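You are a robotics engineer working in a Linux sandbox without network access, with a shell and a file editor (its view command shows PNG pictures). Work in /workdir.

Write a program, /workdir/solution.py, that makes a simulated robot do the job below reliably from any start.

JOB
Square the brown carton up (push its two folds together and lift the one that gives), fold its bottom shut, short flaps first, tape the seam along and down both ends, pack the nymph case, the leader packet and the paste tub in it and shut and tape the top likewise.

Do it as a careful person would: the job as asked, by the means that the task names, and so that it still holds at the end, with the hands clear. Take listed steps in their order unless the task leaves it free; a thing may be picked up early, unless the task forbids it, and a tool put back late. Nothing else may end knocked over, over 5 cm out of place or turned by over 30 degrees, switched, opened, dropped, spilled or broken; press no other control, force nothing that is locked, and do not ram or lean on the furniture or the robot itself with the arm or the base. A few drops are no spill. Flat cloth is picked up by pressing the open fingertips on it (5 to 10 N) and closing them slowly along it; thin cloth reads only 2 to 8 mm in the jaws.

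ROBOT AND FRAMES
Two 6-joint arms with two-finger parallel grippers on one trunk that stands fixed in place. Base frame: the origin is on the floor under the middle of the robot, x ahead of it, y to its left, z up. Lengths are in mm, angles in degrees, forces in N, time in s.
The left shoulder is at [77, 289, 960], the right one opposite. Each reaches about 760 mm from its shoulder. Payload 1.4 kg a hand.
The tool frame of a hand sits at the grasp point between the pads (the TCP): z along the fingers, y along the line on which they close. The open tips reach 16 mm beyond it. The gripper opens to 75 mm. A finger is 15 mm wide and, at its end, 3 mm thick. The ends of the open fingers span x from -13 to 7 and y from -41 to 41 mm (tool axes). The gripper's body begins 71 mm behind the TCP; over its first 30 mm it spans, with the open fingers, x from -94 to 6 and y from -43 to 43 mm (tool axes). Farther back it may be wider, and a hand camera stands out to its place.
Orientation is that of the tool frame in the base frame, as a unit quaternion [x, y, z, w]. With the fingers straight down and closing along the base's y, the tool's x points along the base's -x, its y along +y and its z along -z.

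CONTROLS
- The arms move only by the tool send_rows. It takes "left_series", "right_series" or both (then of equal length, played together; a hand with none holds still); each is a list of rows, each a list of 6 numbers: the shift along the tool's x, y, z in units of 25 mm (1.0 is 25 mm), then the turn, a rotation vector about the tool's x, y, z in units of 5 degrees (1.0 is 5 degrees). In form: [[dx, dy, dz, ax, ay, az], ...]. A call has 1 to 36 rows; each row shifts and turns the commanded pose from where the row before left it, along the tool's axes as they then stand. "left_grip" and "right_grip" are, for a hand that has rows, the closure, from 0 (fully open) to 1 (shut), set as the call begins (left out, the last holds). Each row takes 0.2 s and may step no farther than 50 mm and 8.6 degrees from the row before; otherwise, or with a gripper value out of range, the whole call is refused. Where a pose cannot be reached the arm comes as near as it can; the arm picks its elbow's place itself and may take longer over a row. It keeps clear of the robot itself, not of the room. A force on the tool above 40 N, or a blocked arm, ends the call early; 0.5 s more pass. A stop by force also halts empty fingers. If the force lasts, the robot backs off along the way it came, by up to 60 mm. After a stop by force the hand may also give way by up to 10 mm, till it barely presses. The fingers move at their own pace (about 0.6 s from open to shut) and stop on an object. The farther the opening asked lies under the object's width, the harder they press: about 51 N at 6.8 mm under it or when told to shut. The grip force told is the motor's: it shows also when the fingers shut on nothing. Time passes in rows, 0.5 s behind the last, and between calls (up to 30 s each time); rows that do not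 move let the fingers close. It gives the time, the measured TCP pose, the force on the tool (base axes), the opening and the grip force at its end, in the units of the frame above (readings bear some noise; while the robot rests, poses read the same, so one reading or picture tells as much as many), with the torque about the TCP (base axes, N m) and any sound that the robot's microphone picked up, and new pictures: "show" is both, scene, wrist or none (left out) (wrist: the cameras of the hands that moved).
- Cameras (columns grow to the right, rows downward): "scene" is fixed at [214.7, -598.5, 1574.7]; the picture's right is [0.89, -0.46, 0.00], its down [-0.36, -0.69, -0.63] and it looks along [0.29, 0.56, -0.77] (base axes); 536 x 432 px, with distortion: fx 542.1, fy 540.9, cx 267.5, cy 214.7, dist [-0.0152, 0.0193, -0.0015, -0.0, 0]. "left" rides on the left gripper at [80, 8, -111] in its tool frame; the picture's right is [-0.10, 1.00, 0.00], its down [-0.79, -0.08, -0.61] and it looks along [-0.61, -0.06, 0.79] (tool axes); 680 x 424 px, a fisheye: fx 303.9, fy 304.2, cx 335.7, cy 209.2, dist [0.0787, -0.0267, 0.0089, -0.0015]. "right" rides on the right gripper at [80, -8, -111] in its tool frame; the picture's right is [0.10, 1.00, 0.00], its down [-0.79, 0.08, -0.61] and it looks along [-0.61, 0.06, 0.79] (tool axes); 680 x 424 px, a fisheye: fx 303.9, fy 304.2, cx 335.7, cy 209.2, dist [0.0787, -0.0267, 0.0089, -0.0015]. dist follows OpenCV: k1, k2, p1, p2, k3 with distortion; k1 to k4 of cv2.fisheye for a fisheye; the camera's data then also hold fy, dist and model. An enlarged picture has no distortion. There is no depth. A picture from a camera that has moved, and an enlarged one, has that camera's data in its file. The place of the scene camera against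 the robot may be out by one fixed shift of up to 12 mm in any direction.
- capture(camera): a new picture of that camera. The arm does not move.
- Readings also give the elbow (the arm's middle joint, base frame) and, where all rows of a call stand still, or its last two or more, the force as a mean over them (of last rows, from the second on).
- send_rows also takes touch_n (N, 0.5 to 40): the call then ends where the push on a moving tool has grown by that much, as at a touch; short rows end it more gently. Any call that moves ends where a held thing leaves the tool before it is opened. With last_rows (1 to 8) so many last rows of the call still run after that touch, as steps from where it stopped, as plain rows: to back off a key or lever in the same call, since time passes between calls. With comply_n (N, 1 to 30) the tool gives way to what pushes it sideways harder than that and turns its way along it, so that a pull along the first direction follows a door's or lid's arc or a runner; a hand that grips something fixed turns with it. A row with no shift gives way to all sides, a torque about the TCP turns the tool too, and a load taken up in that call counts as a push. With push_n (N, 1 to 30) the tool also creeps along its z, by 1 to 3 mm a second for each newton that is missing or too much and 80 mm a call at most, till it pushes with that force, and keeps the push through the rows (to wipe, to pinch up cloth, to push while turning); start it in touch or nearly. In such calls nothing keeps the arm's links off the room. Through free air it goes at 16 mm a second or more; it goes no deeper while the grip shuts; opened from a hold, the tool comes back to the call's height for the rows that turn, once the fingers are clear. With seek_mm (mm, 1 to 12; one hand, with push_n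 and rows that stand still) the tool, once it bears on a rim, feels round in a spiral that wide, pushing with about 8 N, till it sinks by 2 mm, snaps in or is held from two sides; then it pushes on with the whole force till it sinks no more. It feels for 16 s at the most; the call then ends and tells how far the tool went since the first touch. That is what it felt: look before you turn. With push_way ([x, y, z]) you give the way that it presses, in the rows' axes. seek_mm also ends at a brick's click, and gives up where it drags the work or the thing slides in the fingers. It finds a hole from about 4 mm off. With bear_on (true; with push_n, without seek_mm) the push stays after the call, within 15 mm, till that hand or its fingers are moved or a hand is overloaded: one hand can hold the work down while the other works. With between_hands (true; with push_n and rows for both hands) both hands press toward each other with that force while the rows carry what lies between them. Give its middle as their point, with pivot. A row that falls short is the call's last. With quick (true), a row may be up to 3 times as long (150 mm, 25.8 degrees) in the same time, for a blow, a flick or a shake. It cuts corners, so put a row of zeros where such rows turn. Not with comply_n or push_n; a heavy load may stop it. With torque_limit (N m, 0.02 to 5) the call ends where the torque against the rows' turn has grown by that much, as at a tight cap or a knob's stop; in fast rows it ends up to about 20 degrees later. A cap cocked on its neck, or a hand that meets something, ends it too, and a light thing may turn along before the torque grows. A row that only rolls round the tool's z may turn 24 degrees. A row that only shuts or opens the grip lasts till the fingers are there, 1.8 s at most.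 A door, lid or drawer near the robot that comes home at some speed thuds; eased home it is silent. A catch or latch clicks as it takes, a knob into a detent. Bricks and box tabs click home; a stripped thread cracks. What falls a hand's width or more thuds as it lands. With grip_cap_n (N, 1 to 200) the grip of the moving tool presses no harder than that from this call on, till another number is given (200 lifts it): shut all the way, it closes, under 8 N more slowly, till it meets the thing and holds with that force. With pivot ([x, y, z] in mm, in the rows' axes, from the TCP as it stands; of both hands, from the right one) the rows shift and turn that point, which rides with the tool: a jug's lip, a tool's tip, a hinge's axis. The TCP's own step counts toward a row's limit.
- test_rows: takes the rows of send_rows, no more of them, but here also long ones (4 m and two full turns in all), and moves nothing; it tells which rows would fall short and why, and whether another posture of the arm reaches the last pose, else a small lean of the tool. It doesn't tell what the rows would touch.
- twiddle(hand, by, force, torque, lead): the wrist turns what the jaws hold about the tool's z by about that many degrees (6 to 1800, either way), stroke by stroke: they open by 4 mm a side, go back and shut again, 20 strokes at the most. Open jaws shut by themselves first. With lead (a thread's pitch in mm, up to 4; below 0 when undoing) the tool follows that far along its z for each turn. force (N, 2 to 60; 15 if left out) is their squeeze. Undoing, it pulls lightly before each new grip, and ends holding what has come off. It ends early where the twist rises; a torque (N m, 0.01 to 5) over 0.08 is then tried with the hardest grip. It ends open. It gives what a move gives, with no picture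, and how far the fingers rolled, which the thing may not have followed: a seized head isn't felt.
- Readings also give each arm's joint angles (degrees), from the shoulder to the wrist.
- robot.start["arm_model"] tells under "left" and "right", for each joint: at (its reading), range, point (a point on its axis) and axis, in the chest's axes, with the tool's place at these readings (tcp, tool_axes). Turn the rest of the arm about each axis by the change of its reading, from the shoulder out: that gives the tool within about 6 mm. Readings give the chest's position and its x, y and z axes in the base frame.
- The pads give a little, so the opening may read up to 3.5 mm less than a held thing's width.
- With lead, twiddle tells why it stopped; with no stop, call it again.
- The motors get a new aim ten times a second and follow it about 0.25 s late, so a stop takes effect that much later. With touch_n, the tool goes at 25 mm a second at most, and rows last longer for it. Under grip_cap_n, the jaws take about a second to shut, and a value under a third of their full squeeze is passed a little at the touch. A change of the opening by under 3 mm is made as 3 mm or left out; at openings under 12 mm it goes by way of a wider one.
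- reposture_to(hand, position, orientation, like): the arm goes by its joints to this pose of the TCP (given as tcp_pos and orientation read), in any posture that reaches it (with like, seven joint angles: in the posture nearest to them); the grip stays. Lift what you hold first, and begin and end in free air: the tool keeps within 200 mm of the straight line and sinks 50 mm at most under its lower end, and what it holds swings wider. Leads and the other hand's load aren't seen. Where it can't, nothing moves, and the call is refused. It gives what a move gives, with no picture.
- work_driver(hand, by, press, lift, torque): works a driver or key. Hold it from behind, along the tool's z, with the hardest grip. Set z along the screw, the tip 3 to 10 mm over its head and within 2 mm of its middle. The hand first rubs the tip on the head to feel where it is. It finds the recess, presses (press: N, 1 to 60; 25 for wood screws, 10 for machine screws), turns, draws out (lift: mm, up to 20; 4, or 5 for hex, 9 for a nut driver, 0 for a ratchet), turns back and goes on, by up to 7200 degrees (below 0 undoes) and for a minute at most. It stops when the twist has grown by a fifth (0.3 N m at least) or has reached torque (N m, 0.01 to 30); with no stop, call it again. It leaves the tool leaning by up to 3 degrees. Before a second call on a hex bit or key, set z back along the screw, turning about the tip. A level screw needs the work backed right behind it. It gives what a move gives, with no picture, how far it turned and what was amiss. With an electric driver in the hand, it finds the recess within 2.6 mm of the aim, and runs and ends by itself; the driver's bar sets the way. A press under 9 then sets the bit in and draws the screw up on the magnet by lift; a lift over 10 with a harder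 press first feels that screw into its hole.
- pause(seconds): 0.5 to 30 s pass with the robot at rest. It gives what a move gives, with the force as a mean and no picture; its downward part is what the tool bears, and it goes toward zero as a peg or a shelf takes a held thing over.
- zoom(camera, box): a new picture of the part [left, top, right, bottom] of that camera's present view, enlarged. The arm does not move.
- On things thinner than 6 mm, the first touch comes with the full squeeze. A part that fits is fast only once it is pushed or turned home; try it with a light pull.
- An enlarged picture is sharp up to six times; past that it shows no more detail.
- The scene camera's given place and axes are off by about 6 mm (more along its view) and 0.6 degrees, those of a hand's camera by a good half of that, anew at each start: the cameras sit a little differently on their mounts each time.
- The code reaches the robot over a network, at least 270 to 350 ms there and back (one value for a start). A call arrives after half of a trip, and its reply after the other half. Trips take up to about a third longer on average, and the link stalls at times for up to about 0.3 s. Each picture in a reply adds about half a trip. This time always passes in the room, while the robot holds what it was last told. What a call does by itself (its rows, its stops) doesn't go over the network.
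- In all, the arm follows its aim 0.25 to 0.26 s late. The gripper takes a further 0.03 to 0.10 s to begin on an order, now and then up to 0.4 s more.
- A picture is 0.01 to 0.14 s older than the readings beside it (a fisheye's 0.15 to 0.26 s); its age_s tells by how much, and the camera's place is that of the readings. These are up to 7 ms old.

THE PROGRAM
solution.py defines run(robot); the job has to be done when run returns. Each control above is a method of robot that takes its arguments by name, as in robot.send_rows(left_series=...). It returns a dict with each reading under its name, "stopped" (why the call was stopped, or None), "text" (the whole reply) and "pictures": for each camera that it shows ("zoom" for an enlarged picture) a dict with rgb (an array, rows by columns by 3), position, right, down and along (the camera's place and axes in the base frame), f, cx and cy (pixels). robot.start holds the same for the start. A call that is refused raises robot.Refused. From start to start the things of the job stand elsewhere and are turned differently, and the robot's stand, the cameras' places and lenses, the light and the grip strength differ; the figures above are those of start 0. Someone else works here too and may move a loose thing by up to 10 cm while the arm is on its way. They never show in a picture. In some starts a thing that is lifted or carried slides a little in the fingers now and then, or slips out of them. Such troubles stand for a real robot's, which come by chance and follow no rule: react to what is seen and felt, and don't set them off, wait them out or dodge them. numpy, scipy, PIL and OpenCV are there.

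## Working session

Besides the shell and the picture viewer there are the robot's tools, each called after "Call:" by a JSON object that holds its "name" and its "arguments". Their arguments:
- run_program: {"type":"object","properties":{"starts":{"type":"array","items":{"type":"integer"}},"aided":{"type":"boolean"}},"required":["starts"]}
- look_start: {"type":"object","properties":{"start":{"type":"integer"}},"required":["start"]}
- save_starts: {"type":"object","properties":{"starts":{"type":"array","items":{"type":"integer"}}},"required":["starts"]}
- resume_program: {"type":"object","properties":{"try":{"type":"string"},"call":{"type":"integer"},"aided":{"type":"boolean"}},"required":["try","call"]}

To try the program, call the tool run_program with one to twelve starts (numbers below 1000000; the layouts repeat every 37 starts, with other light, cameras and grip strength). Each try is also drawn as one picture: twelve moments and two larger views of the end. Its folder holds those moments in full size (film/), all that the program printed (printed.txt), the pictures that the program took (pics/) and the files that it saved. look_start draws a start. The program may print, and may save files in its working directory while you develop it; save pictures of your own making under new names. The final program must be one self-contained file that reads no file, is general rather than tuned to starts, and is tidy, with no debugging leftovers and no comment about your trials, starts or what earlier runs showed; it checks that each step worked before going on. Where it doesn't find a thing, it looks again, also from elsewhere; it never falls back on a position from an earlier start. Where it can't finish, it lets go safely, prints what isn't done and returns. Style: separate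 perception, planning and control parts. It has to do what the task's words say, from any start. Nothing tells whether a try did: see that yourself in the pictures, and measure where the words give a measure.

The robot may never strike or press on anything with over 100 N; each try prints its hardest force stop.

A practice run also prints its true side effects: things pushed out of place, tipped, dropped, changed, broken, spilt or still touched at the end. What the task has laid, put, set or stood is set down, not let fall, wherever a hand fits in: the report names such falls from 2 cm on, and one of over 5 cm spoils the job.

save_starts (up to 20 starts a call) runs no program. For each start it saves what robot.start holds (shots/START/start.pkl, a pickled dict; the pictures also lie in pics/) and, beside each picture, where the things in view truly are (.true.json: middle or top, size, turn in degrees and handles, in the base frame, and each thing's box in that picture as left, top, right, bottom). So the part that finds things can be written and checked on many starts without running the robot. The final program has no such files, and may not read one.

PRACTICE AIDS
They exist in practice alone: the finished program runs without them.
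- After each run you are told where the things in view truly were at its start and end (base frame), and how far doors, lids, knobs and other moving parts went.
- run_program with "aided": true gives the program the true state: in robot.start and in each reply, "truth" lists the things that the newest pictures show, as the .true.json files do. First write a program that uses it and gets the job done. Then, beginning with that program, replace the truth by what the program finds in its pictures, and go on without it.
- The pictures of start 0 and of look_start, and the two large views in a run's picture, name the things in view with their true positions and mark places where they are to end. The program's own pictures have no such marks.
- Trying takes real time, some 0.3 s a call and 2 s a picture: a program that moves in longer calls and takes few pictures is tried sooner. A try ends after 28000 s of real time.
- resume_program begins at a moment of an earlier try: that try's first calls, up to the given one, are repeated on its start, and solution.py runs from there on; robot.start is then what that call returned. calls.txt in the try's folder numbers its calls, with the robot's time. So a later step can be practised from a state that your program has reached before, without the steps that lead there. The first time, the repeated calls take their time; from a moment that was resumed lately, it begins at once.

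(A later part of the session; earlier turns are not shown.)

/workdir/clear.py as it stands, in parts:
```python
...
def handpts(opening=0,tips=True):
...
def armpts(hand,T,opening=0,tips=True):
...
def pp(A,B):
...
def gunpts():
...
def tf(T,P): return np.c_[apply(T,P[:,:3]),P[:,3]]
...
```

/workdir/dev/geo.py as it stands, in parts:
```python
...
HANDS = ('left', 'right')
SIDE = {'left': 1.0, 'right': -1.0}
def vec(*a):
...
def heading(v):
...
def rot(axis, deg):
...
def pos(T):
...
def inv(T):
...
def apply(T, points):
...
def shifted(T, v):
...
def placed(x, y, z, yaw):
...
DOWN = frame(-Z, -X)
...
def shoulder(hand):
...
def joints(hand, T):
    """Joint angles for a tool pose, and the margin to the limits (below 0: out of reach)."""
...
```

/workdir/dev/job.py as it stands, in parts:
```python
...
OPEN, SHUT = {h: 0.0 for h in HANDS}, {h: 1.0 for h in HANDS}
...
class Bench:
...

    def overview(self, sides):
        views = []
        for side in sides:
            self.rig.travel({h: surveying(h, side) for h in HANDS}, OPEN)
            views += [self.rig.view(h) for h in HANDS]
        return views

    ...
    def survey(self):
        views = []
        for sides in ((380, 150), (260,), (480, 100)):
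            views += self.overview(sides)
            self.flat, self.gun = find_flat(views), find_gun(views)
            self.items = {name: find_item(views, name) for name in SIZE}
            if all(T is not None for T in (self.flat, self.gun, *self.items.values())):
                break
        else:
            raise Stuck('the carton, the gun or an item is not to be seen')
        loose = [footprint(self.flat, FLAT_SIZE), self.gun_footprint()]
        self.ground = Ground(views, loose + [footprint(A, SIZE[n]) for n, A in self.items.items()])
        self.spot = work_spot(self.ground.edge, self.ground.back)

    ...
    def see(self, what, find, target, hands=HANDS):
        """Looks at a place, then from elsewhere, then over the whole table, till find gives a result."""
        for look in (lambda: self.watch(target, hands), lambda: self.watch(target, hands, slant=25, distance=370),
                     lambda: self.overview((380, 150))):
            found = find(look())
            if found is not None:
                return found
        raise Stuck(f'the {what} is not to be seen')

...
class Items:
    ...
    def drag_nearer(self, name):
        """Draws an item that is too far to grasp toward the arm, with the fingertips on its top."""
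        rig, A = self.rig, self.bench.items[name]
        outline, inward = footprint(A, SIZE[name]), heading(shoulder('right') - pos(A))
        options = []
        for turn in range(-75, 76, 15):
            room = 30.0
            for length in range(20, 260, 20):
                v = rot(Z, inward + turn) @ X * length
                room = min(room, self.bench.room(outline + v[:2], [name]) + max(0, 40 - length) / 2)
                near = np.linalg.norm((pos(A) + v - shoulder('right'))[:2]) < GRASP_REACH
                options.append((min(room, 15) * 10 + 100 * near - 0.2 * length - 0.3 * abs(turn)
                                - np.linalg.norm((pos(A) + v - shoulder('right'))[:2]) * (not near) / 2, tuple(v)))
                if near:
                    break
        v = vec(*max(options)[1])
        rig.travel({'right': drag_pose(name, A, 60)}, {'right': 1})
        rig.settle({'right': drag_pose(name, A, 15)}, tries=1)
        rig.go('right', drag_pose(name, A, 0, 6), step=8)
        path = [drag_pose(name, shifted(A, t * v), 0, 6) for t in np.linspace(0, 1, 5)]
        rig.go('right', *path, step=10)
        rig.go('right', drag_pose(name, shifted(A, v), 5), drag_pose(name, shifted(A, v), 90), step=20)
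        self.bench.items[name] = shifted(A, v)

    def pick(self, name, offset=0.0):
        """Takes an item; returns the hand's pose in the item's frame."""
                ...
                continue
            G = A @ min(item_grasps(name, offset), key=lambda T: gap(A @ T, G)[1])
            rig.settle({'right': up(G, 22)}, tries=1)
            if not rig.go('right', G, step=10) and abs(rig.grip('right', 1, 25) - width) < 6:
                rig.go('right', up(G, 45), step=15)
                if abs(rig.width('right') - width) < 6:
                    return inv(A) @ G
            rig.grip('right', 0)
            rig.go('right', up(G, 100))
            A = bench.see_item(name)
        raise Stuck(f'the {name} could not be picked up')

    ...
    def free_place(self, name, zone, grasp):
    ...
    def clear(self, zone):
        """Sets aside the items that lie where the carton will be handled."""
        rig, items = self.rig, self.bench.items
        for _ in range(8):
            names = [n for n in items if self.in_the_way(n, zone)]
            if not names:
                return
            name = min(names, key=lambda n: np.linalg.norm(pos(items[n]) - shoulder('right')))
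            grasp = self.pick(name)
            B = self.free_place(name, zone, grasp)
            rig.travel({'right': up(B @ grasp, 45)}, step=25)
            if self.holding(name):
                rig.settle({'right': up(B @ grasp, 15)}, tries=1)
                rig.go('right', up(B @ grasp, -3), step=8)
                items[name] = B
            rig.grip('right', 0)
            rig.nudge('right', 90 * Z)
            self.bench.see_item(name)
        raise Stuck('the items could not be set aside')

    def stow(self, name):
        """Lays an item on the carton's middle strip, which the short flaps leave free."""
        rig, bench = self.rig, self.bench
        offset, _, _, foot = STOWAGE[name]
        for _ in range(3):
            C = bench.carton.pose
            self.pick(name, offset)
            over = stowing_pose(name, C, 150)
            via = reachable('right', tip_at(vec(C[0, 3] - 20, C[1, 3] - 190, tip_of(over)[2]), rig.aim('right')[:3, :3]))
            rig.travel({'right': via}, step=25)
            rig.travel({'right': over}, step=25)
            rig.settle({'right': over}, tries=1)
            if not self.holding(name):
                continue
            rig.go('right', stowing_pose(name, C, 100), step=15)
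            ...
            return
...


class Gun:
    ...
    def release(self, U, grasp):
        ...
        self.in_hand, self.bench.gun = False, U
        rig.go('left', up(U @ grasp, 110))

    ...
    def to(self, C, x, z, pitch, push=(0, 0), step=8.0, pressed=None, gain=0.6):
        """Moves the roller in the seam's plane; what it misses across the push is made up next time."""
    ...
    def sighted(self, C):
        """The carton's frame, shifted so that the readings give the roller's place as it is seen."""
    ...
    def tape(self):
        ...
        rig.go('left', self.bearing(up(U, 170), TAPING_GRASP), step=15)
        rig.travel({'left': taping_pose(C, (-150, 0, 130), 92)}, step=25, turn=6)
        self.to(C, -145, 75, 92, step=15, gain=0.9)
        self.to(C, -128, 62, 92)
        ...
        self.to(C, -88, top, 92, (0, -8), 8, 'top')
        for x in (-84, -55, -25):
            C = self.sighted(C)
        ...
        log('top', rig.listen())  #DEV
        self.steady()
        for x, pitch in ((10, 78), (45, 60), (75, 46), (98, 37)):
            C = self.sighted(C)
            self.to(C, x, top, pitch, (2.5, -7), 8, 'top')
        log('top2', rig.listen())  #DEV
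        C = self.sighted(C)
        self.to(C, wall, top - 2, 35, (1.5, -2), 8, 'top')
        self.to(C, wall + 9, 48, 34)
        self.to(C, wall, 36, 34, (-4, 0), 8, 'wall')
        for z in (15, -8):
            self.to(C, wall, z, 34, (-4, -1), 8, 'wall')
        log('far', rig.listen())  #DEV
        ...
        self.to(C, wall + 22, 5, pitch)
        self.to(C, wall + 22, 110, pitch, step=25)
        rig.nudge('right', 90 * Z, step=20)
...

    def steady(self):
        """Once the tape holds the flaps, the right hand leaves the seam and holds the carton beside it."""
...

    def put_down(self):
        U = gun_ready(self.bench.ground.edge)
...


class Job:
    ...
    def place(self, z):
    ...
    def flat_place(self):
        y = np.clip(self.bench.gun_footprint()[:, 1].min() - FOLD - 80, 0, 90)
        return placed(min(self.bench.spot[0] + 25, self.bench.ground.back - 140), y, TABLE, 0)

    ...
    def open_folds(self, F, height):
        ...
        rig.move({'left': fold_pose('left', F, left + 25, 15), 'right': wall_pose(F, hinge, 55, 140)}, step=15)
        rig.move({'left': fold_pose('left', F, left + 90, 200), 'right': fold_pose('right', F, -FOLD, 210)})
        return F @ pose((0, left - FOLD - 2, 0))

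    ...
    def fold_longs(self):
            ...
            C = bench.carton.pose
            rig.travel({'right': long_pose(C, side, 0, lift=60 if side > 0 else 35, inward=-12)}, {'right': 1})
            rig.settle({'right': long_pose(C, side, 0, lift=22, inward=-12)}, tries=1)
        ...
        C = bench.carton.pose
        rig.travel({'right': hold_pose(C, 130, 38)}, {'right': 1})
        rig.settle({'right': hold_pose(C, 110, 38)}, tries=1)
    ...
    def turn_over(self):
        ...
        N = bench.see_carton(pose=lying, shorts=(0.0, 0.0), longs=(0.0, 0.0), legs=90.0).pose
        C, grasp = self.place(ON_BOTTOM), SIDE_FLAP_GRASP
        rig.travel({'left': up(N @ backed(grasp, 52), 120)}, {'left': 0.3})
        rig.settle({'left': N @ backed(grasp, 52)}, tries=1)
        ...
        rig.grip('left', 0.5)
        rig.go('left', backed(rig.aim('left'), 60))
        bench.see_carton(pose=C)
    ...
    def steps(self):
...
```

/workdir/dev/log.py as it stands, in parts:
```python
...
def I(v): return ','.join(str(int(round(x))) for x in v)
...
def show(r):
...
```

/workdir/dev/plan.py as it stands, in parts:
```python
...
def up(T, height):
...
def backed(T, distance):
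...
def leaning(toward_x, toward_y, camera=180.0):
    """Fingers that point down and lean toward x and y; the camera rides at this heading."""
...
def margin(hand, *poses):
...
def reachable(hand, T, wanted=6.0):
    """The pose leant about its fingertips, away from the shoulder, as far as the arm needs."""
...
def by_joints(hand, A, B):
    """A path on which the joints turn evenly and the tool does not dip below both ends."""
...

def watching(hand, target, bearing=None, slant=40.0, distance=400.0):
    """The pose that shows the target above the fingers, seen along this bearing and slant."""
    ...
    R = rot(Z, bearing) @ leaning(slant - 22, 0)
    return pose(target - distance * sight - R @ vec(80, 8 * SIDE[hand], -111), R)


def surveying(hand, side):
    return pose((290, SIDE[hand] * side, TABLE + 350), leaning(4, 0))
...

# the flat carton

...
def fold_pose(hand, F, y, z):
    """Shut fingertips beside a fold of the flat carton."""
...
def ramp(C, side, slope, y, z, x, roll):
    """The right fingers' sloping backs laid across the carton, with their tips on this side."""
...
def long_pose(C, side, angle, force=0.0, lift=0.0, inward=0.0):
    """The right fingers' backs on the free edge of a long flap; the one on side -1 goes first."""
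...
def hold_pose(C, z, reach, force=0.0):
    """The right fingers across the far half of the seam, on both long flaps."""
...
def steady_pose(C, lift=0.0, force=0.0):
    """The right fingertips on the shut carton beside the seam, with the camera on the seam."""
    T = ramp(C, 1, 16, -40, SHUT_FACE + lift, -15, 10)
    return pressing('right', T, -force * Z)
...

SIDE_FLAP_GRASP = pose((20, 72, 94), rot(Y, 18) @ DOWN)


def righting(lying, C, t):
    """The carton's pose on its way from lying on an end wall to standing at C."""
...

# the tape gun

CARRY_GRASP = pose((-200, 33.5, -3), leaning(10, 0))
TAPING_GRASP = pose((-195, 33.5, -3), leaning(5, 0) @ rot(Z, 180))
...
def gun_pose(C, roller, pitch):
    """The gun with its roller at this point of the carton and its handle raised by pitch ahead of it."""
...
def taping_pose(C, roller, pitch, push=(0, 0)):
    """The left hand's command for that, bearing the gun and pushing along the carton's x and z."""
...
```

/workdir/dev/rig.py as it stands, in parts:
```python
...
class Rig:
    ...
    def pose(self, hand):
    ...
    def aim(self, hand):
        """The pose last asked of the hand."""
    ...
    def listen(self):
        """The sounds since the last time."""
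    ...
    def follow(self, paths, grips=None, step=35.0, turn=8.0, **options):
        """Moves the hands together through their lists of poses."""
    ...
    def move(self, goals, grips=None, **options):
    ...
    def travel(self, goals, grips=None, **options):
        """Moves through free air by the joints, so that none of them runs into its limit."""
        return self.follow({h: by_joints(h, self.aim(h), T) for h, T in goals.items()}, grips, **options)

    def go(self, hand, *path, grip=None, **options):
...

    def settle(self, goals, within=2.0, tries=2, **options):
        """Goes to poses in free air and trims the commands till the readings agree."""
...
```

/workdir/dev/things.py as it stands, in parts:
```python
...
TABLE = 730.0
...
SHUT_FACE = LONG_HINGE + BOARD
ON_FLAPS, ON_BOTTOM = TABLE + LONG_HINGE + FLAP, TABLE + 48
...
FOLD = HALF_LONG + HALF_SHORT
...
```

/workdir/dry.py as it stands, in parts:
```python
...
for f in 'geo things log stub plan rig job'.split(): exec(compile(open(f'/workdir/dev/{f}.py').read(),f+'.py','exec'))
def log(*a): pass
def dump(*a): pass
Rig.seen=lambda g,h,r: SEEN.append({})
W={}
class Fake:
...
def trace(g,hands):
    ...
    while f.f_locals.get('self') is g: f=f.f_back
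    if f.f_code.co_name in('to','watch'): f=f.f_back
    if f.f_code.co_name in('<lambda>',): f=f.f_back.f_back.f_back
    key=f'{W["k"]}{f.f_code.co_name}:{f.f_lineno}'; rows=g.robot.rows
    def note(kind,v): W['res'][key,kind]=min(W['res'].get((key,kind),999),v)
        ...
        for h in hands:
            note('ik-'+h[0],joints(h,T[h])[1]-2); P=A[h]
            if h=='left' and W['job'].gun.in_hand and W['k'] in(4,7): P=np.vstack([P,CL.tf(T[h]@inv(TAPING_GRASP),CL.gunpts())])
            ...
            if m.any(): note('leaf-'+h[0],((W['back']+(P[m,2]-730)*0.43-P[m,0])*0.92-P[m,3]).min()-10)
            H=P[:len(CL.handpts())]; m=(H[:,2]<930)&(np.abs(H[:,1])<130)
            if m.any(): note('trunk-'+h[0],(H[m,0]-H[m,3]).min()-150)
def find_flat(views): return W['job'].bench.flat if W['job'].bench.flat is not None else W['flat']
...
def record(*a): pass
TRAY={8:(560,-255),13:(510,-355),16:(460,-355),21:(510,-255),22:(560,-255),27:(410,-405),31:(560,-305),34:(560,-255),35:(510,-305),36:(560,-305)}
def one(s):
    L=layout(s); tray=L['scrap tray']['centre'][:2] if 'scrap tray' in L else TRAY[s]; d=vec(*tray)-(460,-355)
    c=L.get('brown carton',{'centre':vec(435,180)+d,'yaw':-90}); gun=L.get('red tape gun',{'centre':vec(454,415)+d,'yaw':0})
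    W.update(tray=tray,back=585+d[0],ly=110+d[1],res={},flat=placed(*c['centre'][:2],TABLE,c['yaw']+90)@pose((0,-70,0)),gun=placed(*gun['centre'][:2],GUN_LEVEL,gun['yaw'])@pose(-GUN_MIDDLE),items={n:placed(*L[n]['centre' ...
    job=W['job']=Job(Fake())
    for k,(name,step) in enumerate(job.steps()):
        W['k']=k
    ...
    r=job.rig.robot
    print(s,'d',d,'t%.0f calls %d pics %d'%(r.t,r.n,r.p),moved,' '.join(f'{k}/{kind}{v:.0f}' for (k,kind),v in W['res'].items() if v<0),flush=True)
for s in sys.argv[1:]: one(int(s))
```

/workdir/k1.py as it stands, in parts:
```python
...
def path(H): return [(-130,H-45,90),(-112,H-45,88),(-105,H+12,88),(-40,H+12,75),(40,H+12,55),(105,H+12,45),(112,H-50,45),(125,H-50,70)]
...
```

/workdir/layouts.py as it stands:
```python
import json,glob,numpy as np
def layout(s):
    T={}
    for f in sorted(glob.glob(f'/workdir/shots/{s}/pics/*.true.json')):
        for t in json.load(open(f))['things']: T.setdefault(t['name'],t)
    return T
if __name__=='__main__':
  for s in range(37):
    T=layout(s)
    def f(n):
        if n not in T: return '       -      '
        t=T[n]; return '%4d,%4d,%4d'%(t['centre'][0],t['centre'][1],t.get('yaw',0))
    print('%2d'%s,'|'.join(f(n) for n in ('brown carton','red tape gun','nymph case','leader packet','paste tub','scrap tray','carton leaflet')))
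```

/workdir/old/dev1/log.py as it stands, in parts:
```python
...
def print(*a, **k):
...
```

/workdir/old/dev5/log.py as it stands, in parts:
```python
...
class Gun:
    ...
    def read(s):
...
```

```bash
cd /workdir; python3 - <<'E'
p='/workdir/dev/plan.py'; s=open(p).read()
a=s.index('def surveying'); b=s.index('# the flat carton')
s=s[:a]+'''def surveying(hand, x, y, bearing):
    return pose((x, SIDE[hand] * y, TABLE + 305), rot(Z, -SIDE[hand] * bearing) @ leaning(10, 0))


OVERVIEW = ((330, 490, 70), (280, 170, 25))
SECOND_OVERVIEW = ((300, 400, 0), (400, 300, 80), (250, 120, -20))


def parked(hand):
    return surveying(hand, 280, 380, 0)


def work_spot(edge, back):
    """Where the carton is shut: well on the table, clear of what stands behind, in reach of both arms.

    The seam runs to the right of the right forearm, so that the tape gun passes it.
    """
    x = max(edge + 86, min(375, back - 185), 345)
    y = np.interp(x, (345, 460), (55, 5))
    return vec(x, y, heading(vec(x, y, 0) - shoulder('right')) - 12)


'''+s[b:]
s=s.replace("slant=40.0, distance=400.0","slant=47.0, distance=385.0")
s=s.replace("    return pose(target - distance * sight - R @ vec(80, 8 * SIDE[hand], -111), R)","    return reachable(hand, pose(target - distance * sight - R @ vec(80, 8 * SIDE[hand], -111), R), 4)")
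open(p,'w').write(s)
p='/workdir/dev/job.py'; s=open(p).read()
s=s.replace('''    def overview(self, sides):
        views = []
        for side in sides:
            self.rig.travel({h: surveying(h, side) for h in HANDS}, OPEN)''','''    def overview(self, stations):
        views = []
        for station in stations:
            self.rig.travel({h: surveying(h, *station) for h in HANDS}, OPEN)''')
s=s.replace("for sides in ((380, 150), (260,), (480, 100)):\n            views += self.overview(sides)","for stations in (OVERVIEW, SECOND_OVERVIEW):\n            views += self.overview(stations)")
s=s.replace("self.overview((380, 150))","self.overview(OVERVIEW)")
s=s.replace("slant=25, distance=370","slant=35, distance=330")
s=s.replace("rig.travel({'right': long_pose(C, side, 0, lift=60 if side > 0 else 35, inward=-12)}, {'right': 1})","over = long_pose(C, side, 0, lift=60 if side > 0 else 35, inward=-12)\n            rig.travel({'left': parked('left'), 'right': over}, {'right': 1})")
s=s.replace("        rig.travel({'right': hold_pose(C, 130, 38)}, {'right': 1})","        aside = watching('left', pos(C) + 50 * Z, slant=55, distance=450)\n        rig.travel({'left': aside, 'right': hold_pose(C, 130, 38)}, {'right': 1})")
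s=s.replace("rig.travel({'left': up(N @ backed(grasp, 52), 120)}, {'left': 0.3})","rig.travel({'left': up(N @ backed(grasp, 52), 120), 'right': parked('right')}, {'left': 0.3})")
s=s.replace("            C = bench.carton.pose\n            self.pick(name, offset)","            C = bench.carton.pose\n            rig.travel({'left': parked('left')})\n            self.pick(name, offset)")
s=s.replace("((10, 78), (45, 60), (75, 46), (98, 37))","((10, 78), (45, 60), (75, 47), (98, 39))").replace("top - 2, 35,","top - 2, 37,").replace("48, 34)","48, 36)").replace("wall, 36, 34,","wall, 36, 36,").replace("wall, z, 34,","wall, z, 37,")
open(p,'w').write(s)
p='/workdir/dry.py'; s=open(p).read()
s=s.replace("""            H=P[:len(CL.handpts())]; m=(H[:,2]<930)&(np.abs(H[:,1])<130)
            if m.any(): note('trunk-'+h[0],(H[m,0]-H[m,3]).min()-150)""","""            for zt,xf in ((865,172),(975,78)):
                m=(P[:,2]-P[:,3]<zt)&(np.abs(P[:,1])<(330 if zt<900 else 215))
                if m.any(): note('trunk-'+h[0],(P[m,0]-P[m,3]).min()-xf)
            if h=='left' and W['job'].gun.in_hand: note('gunarm',CL.pp(CL.tf(T[h]@inv(TAPING_GRASP),CL.gunpts()),A['right'])-15 if W['k'] in(4,7) else 99)""")
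s=s.replace("else TRAY[s];","else vec(*L['spool nut']['centre'][:2])+(0,200) if 'spool nut' in L else TRAY[s];").replace("22:(560,-255)","22:(510,-255)")
s=s.replace("    if f.f_code.co_name in('to','watch'): f=f.f_back\n    if f.f_code.co_name in('<lambda>',): f=f.f_back.f_back.f_back\n","    while f.f_code.co_name in('to','watch','<lambda>','see','see_carton','see_gun','see_item','see_flat'): f=f.f_back\n")
s=s.replace("'t%.0f calls %d pics %d'%(r.t,r.n,r.p),","I(job.bench.spot),")
open(p,'w').write(s)
E
python3 dry.py 20 3 0 33
```

```text
20 d [0. 0.] 375,42,35 {} 0overview:25/ik-l-7 0overview:25/ik-r-7 2stand_up:442/trunk-r-13 2stand_up:443/trunk-r-22 2stand_up:444/trunk-r-12 4tape:302/arms-12 4tape:302/gunarm-23 4tape:319/gunarm-7 4steady:346/arms-1 4steady:347/arms-32 4steady:348/arms-30 4tape:324/gunarm-30 5turn_over:543/trunk-l-4 7tape:302/arms-9 7tape:302/gunarm-32 7tape:307/trunk-l-18 7tape:309/trunk-l-15 7tape:319/gunarm-9 7steady:346/arms-1 7steady:347/arms-32 7steady:348/arms-30 7tape:324/gunarm-29
3 d [-50. 100.] 350,53,39 {'le': '525,-240', 'pa': '305,-240'} 0overview:25/ik-l-7 0overview:25/ik-r-7 2stand_up:442/trunk-r-31 2stand_up:443/trunk-r-47 2stand_up:444/trunk-r-37 3take:229/ik-l-5 4tape:302/arms-31 4tape:302/gunarm-36 4tape:319/gunarm-7 4steady:346/arms-1 4steady:347/arms-32 4steady:348/arms-30 4tape:324/arms-1 4tape:324/gunarm-31 5turn_over:532/trunk-l-9 5turn_over:533/trunk-l-9 5turn_over:534/trunk-l-6 5turn_over:543/trunk-l-29 5turn_over:544/trunk-l-9 7fold_shorts:485/trunk-r-8 7tape:302/arms-23 7tape:302/gunarm-34 7tape:307/trunk-l-35 7tape:309/trunk-l-32 7tape:319/gunarm-9 7steady:346/arms-1 7steady:347/arms-32 7steady:348/arms-30 7tape:324/arms-0 7tape:324/gunarm-30 8lay:265/ik-l-5
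0 d [ 100. -100.] 461,5,25 {'pa': '455,-520'} 0overview:25/ik-l-7 0overview:25/ik-r-7 0clear:187/ik-r-1 2stand_up:443/ik-r-5 2stand_up:444/ik-r-3 4tape:302/gunarm-16 4tape:319/gunarm-6 4steady:346/arms-0 4steady:347/arms-30 4steady:348/arms-27 4tape:324/gunarm-31 4tape:327/ik-l-2 4tape:328/ik-l-10 4tape:329/ik-l-5 4tape:331/ik-l-0 4tape:339/ik-l-19 4put_down:352/ik-l-13 5turn_over:546/ik-l-20 5turn_over:548/ik-l-19 5turn_over:549/ik-l-17 5turn_over:550/ik-l-34 5turn_over:551/ik-l-22 6pick:119/ik-r-1 7tape:302/gunarm-19 7tape:319/gunarm-7 7steady:346/arms-0 7steady:347/arms-30 7steady:348/arms-26 7tape:324/gunarm-33 7tape:328/ik-l-4
33 d [100.  50.] 461,5,25 {'le': '455,-360', 'pa': '455,-220'} 0overview:25/ik-l-7 0overview:25/ik-r-7 1open_folds:419/ik-r-2 1open_folds:422/ik-l-19 1square:429/ik-l-16 4tape:302/gunarm-16 4tape:319/gunarm-6 4steady:346/arms-0 4steady:347/arms-30 4steady:348/arms-27 4tape:324/gunarm-31 4tape:327/ik-l-2 4tape:328/ik-l-10 4tape:329/ik-l-5 4tape:331/ik-l-0 4tape:339/ik-l-19 4put_down:352/ik-l-13 5turn_over:546/ik-l-20 5turn_over:548/ik-l-19 5turn_over:549/ik-l-17 5turn_over:550/ik-l-34 5turn_over:551/ik-l-22 7tape:302/gunarm-19 7tape:319/gunarm-7 7steady:346/arms-0 7steady:347/arms-30 7steady:348/arms-26 7tape:324/gunarm-33 7tape:328/ik-l-4
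```

```bash
cd /workdir; python3 - <<'E'
from layouts import layout
for s in range(37):
    L=layout(s)
    t=L.get('scrap tray',{}).get('centre') or ([L['spool nut']['centre'][0],L['spool nut']['centre'][1]+200] if 'spool nut' in L else None)
    print(s,t and (int(t[0]-460),int(t[1]+355)),end='; ')
E
cat > k16.py <<'E'
import os,sys
sys.path.insert(0,'/workdir'); import clear as CL
os.chdir('/tmp')
for f in 'geo things plan'.split(): exec(open(f'/workdir/dev/{f}.py').read())
np.set_printoptions(precision=0,suppress=True)
print()
for x in (445,461):
 for y in (5,35,60):
  for dphi in (12,8):
    C=placed(x,y,846,heading(vec(x,y,0)-shoulder('right'))-dphi)
    R=CL.armpts('right',hold_pose(C,49,18))
    cl=min(CL.pp(CL.armpts('left',gun_pose(C,p,92)@TAPING_GRASP,22),R) for p in ((-140,0,72),(-88,0,62)))
    far=[round(joints('left',taping_pose(C,*a))[1]) for a in (((98,0,62),39,(2.5,-7)),((116,0,60),37,(1.5,-2)),((125,0,48),36),((116,0,-8),37,(-4,0)),((138,0,60),60),((138,0,100),70))]
    print(x,y,round(heading(C[:3,0])),'cl',round(cl),'hold',round(margin('right',hold_pose(C,110,38),hold_pose(C,49,18,14))),'lg2',round(margin('right',long_pose(C,1,0,lift=60,inward=-12),long_pose(C,1,20,8),long_pose(C,1,90,15,0))),far,joints('left',taping_pose(C,(116,0,60),37))[0])
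C=placed(375,42,846,35); R=CL.armpts('right',hold_pose(C,49,18)); L=CL.tf(gun_pose(C,(-25,0,62),92),CL.gunpts())
D=np.linalg.norm(L[:,None,:3]-R[None,:,:3],axis=2)-L[:,None,3]-R[None,:,3]; i,j=np.unravel_index(D.argmin(),D.shape); print(D.min(),apply(inv(C),L[i,:3]),apply(inv(C),R[j,:3]))
E
python3 k16.py
```

```text
0 (100, -100); 1 (50, 0); 2 (0, -50); 3 (-50, 100); 4 (-50, 0); 5 (50, 0); 6 (50, 100); 7 (-50, 50); 8 (50, 50); 9 (0, 0); 10 (0, 0); 11 (50, 100); 12 (0, 0); 13 None; 14 (0, -50); 15 (50, 50); 16 (0, 0); 17 (0, -50); 18 (0, -100); 19 (100, -50); 20 (0, 0); 21 (50, 50); 22 (50, 100); 23 (-50, 50); 24 (50, 50); 25 (0, 0); 26 (0, 0); 27 None; 28 (0, 50); 29 (0, -50); 30 (0, 50); 31 (100, 50); 32 (0, 50); 33 (100, 50); 34 (100, 100); 35 (100, 0); 36 (100, 50); 
445 5 26 cl 50 hold 28 lg2 28 [26, 9, 3, 19, 27, 30] [ 2. 63. 36. -4. 24. 50.]
445 5 30 cl 37 hold 22 lg2 29 [29, 26, 23, 22, 30, 34] [  1.  55.  52. -12.  27.  51.]
445 35 29 cl 52 hold 13 lg2 16 [25, 21, 15, 18, 26, 29] [-2. 57. 47. -9. 23. 50.]
445 35 33 cl 40 hold 4 lg2 18 [28, 25, 23, 21, 29, 32] [ -3.  51.  59. -15.  25.  51.]
445 60 31 cl 54 hold -2 lg2 2 [24, 21, 19, 17, 24, 28] [ -5.  54.  52. -11.  22.  50.]
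445 60 35 cl 45 hold -11 lg2 4 [26, 24, 22, 19, 27, 31] [ -7.  48.  64. -17.  24.  50.]
461 5 25 cl 51 hold 19 lg2 22 [7, -11, -18, 2, 21, 29] [ 2. 74. 14.  7. 23. 50.]
461 5 29 cl 39 hold 10 lg2 24 [26, 8, 2, 21, 29, 32] [ 1. 64. 34. -4. 26. 51.]
461 35 28 cl 54 hold 2 lg2 6 [20, 1, -6, 14, 25, 28] [-1. 71. 21.  5. 22. 50.]
461 35 32 cl 43 hold -6 lg2 8 [27, 20, 13, 20, 28, 31] [-3. 58. 46. -9. 25. 51.]
461 60 30 cl 56 hold -12 lg2 -8 [23, 9, 2, 16, 23, 27] [-5. 63. 35. -2. 21. 49.]
461 60 34 cl 51 hold -21 lg2 -6 [26, 23, 21, 19, 26, 30] [ -6.  55.  51. -11.  24.  50.]
20.49440770380196 [-46. -20. 145.] [-25. -33. 136.]
```

```bash
cd /workdir; python3 - <<'E'
p='/workdir/dev/plan.py'; s=open(p).read()
s=s.replace('''    x = max(edge + 86, min(375, back - 185), 345)
    y = np.interp(x, (345, 460), (55, 5))
    return vec(x, y, heading(vec(x, y, 0) - shoulder('right')) - 12)''','''    x = max(edge + 73, min(405, back - 210), 348)
    y = np.interp(x, (348, 448), (55, 22))
    return vec(x, y, heading(vec(x, y, 0) - shoulder('right')) - 11)''')
s=s.replace('''SIDE_FLAP_GRASP = pose((20, 72, 94), rot(Y, 18) @ DOWN)


''','')
s=s.replace('''# the tape gun

CARRY''','''def side_flap_grasp(lying, C):
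    """The left hand's pinch on the side flap of the lying carton, as steep as the arm's reach allows."""
    def grasp(lean):
        return pose((20 + max(0, 18 - lean), 72, 94), rot(Y, lean) @ DOWN)

    def ease(lean):
        ends = lying @ backed(grasp(lean), 52), righting(lying, C, 1) @ backed(grasp(lean), 35)
        return min(margin('left', *ends), 8) + 0.1 * lean

    return grasp(max(range(-12, 31, 3), key=ease))


# the tape gun

CARRY''')
s=s.replace("ramp(C, 1, 16, -40, SHUT_FACE + lift, -15, 10)","ramp(C, 1, 16, -42, SHUT_FACE + lift, -20, 10)")
open(p,'w').write(s)
p='/workdir/dev/rig.py'; s=open(p).read()
s=s.replace("        return self.follow({h: by_joints(h, self.aim(h), T) for h, T in goals.items()}, grips, **options)","        paths = {h: by_joints(h, self.aim(h), reachable(h, T, 4)) for h, T in goals.items()}\n        return self.follow(paths, grips, **options)")
s=s.replace("    def settle(self","    def lift(self, hand, height, **options):\n        return self.go(hand, reachable(hand, up(self.aim(hand), height), 4), **options)\n\n    def settle(self")
open(p,'w').write(s)
p='/workdir/dev/job.py'; s=open(p).read()
import re
s=re.sub(r"rig\.nudge\('(\w+)', (\d+) \* Z",r"rig.lift('\1', \2",s)
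s=s.replace("rig.go('right', up(G, 100))","rig.lift('right', 70)")
s=s.replace("        rig.go('left', up(U @ grasp, 110))","        rig.go('left', up(U @ grasp, 50), reachable('left', up(U @ grasp, 110)))")
s=s.replace("rig.travel({'left': taping_pose(C, (-150, 0, 130), 92)}, step=25, turn=6)\n        self.to(C, -145, 75, 92, step=15, gain=0.9)","rig.travel({'left': taping_pose(C, (-150, 130, 105), 92)}, step=25, turn=6)\n        self.to(C, -142, 72, 92, step=15, gain=0.9)")
s=s.replace("for x in (-84, -55, -25):","for x in (-84, -56, -28):")
s=s.replace('''        self.steady()
        for x, pitch in ((10, 78), (45, 60), (75, 47), (98, 39)):
            C = self.sighted(C)
            self.to(C, x, top, pitch, (2.5, -7), 8, 'top')
        log('top2', rig.listen())  #DEV
        C = self.sighted(C)
''','''        self.leave_seam()
        for x, pitch in ((5, 80), (38, 63), (68, 49)):
            self.to(C, x, top, pitch, (2.5, -7), 8, 'top')
        self.steady()
        C = self.sighted(C)
        self.to(C, 96, top, 39, (2.5, -7), 8, 'top')
        log('top2', rig.listen())  #DEV
        C = self.sighted(C)
''')
a=s.index("    def steady(self)"); b=s.index("    def put_down")
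s=s[:a]+'''    def leave_seam(self):
        """Once the tape holds the flaps, the right hand makes way."""
        C = self.bench.carton.pose
        self.rig.go('right', hold_pose(C, SHUT_FACE + 12, 18), step=12)
        self.rig.go('right', hold_pose(C, SHUT_FACE + 18, -90), step=20)

    def steady(self):
        """The right hand holds the carton beside the seam, against the push on the far end."""
        C = self.bench.carton.pose
        self.rig.go('right', shifted(steady_pose(C, 25), -50 * C[:3, 1]), steady_pose(C, 18), step=20)
        self.rig.go('right', steady_pose(C, 0, 12), step=10)

'''+s[b:]
s=s.replace("self.to(C, wall + 22, 110, pitch, step=25)","self.to(C, wall + 18, 100, 72, step=20)")
s=s.replace("min(self.bench.spot[0] + 25, self.bench.ground.back - 140)","min(np.clip(self.bench.spot[0] + 45, 0, 445), self.bench.ground.back - 135)")
s=s.replace("rig.move({'left': fold_pose('left', F, left + 90, 200), 'right': fold_pose('right', F, -FOLD, 210)})","rig.move({h: reachable(h, fold_pose(h, F, y, 190)) for h, y in zip(HANDS, (left + 50, -FOLD))})")
s=s.replace("        C, grasp = self.place(ON_BOTTOM), SIDE_FLAP_GRASP\n","        C = self.place(ON_BOTTOM)\n        grasp = side_flap_grasp(N, C)\n")
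s=s.replace("rig.go('left', backed(rig.aim('left'), 60))","rig.go('left', backed(rig.aim('left'), 45))")
open(p,'w').write(s)
p='/workdir/dry.py'; s=open(p).read()
s=s.replace("note('ik-'+h[0],joints(h,T[h])[1]-2)","note('ik-'+h[0],joints(h,T[h])[1]-1)")
open(p,'w').write(s)
E
python3 dry.py 20 3 0 33 6; grep -n "" dev/job.py | sed -n '443,448p;546,556p'
```

```text
20 d [0. 0.] 375,46,37 {} 2stand_up:450/trunk-r-2 4tape:302/gunarm-21 4tape:319/gunarm-6 5turn_over:551/trunk-l-5 7tape:302/gunarm-27 7tape:307/trunk-l-17 7tape:309/trunk-l-15 7tape:319/gunarm-7
3 d [-50. 100.] 348,55,40 {'le': '525,-240', 'pa': '305,-240'} 2stand_up:449/trunk-r-18 2stand_up:450/trunk-r-29 2stand_up:451/trunk-r-19 3take:229/ik-l-4 4tape:302/gunarm-31 4tape:319/gunarm-5 5turn_over:539/trunk-l-11 5turn_over:540/trunk-l-11 5turn_over:541/trunk-l-8 5turn_over:551/trunk-l-33 5turn_over:552/trunk-l-15 7fold_shorts:492/trunk-r-7 7tape:302/trunk-l-25 7tape:302/gunarm-23 7tape:307/trunk-l-35 7tape:309/trunk-l-34 7tape:319/gunarm-6 8lay:265/ik-l-4
0 d [ 100. -100.] 448,22,29 {'pa': '455,-520'} 0clear:187/ik-r-0 2stand_up:450/ik-r-9 2stand_up:451/ik-r-7 4tape:302/gunarm-4 4tape:319/gunarm-5 6pick:119/ik-r-0 7tape:319/gunarm-6
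33 d [100.  50.] 448,22,29 {'le': '455,-360', 'pa': '455,-220'} 4tape:302/gunarm-4 4tape:319/gunarm-5 7tape:319/gunarm-6
6 FAIL make room for the carton Traceback (most recent call last):
  File "/workdir/dry.py", line 67, in one
    try: step()
         ~~~~^^
  File "job.py", line 384, in make_room
  File "job.py", line 188, in clear
Stuck: the items could not be set aside

443:    def stand_up(self):
444:        """Stands the tube on its top flaps and trues its corners."""
445:        rig, bench = self.rig, self.bench
446:        L, C = bench.carton.pose @ pose((bench.carton.offset(), 0, 0)), self.place(ON_FLAPS)
447:        grasp = upper_flap_grasp(15)
448:        entry = pose(pos(upper_flap_grasp(0)), grasp[:3, :3])
546:        lying = end @ pose((LONG_HINGE + FLAP, 0, 103.5), rot(Y, -90))
547:        N = bench.see_carton(pose=lying, shorts=(0.0, 0.0), longs=(0.0, 0.0), legs=90.0).pose
548:        C = self.place(ON_BOTTOM)
549:        grasp = side_flap_grasp(N, C)
550:        rig.travel({'left': up(N @ backed(grasp, 52), 120), 'right': parked('right')}, {'left': 0.3})
551:        rig.settle({'left': N @ backed(grasp, 52)}, tries=1)
552:        rig.settle({'left': N @ grasp}, tries=1, step=12)
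553:        log('pinch', rig.grip('left', 1))  #DEV
554:        rig.go('left', *[righting(N, C, t) @ grasp for t in np.linspace(0, 1, 9)], step=15, turn=5)
555:        rig.settle({'left': righting(N, C, 1) @ grasp}, tries=1)
556:        rig.go('left', C @ grasp, step=6)Traceback (most recent call last):
  File "/workdir/dry.py", line 72, in <module>
    for s in sys.argv[1:]: one(int(s))
                           ~~~^^^^^^^^
  File "/workdir/dry.py", line 71, in one
    print(s,'d',d,I(job.bench.spot),moved,' '.join(f'{k}/{kind}{v:.0f}' for (k,kind),v in W['res'].items() if v<0),flush=True)
                                    ^^^^^
UnboundLocalError: cannot access local variable 'moved' where it is not associated with a value
```

```bash
cd /workdir; python3 - <<'E'
p='/workdir/dev/job.py'; s=open(p).read()
s=s.replace("rig.travel({'left': taping_pose(C, (-150, 130, 105), 92)}, step=25, turn=6)\n","rig.travel({'left': taping_pose(C, (-60, 260, 105), 92)}, step=25, turn=6)\n        rig.go('left', taping_pose(C, (-140, 130, 95), 92), step=25)\n")
s=s.replace("        v = vec(*max(options)[1])\n","        v = vec(*max(options)[1])\n        log('drag', name, I(pos(A)), I(v), round(max(options)[0]))  #DEV\n")
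s=s.replace("            B = self.free_place(name, zone, grasp)\n","            B = self.free_place(name, zone, grasp)\n            log('aside', name, show(items[name]), show(B))  #DEV\n")
open(p,'w').write(s)
p='/workdir/dry.py'; s=open(p).read()
s=s.replace("def log(*a): pass","def log(*a):\n    if os.environ.get('V') and a[0] in('drag','aside'): print(*a)").replace("job=W['job']=Job(Fake())","job=W['job']=Job(Fake()); moved=''")
s=s.replace("enumerate(job.steps()):","enumerate(job.steps()[:int(os.environ.get('N',99))]):")
open(p,'w').write(s)
E
V=1 N=1 python3 dry.py 6 2>&1 | cut -c1-150; python3 - <<'E'
import cv2,glob
print(sorted(glob.glob('/workdir/runs/054_start6/pics/*')))
E
```

```text
aside leader packet 392,-150,744 yaw-120 405,-220,744 yaw-92
aside nymph case 537,-120,743 yaw-77 405,-340,743 yaw-7
drag paste tub 579,73,746 -91,-201,0 197
aside paste tub 488,-128,746 yaw-80 485,-120,746 yaw-82
aside paste tub 485,-120,746 yaw-82 485,-120,746 yaw-82
aside paste tub 485,-120,746 yaw-82 485,-120,746 yaw-82
aside paste tub 485,-120,746 yaw-82 485,-120,746 yaw-82
aside paste tub 485,-120,746 yaw-82 485,-120,746 yaw-82
aside paste tub 485,-120,746 yaw-82 485,-120,746 yaw-82
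6 FAIL make room for the carton Traceback (most recent call last):
  File "/workdir/dry.py", line 68, in one
    try: step()
         ~~~~^^
  File "job.py", line 387, in make_room
  File "job.py", line 190, in clear
Stuck: the items could not be set aside

6 d [ 50. 100.] 405,36,33  
['/workdir/runs/054_start6/pics/000_left.json', '/workdir/runs/054_start6/pics/000_left.png', '/workdir/runs/054_start6/pics/000_right.json', '/workdir/runs/054_start6/pics/000_right.png', '/workdir/runs/054_start6/pics/000_scene.json', '/workdir/runs/054_start6/pics/000_scene.png', '/workdir/runs/054_start6/pics/002_left.json', '/workdir/runs/054_start6/pics/002_left.png']
```

Call:
{"name": "look_start", "arguments": {"start": 6}}

```text
clock: 0.0
left_tcp_pos: [318.2, 236.2, 966.8]
left_orientation: [0.004, 1.0, 0.001, 0.004]
left_force: [0.0, 0.4, -0.3]
left_moment: [-0.01, -0.01, -0.02]
left_gripper_width: 75.0
left_grip_force: 0.1
left_joint angles: [12.1, 7.8, 0.0, 99.3, 72.6, 90.1, 11.6]
left_elbow: [114.0, 288.2, 1221.9]
right_tcp_pos: [379.6, -439.7, 937.0]
right_orientation: [0.004, 1.0, -0.004, -0.001]
right_force: [-0.2, -0.3, 0.8]
right_moment: [0.0, -0.01, 0.01]
right_gripper_width: 75.0
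right_grip_force: 0.0
right_joint angles: [-20.8, 26.5, 0.0, 81.5, 71.9, 90.5, -20.4]
right_elbow: [189.0, -348.9, 1196.0]
chest position: [0.2, -0.1, 959.8]
chest axes: [[1.0, -0.0002, 0.0], [0.0002, 1.0, 0.0], [0.0, 0.0, 1.0]]
pictures: runs/056_start6/pics/000_scene.png, runs/056_start6/pics/000_right.png, runs/056_start6/pics/000_left.png
```

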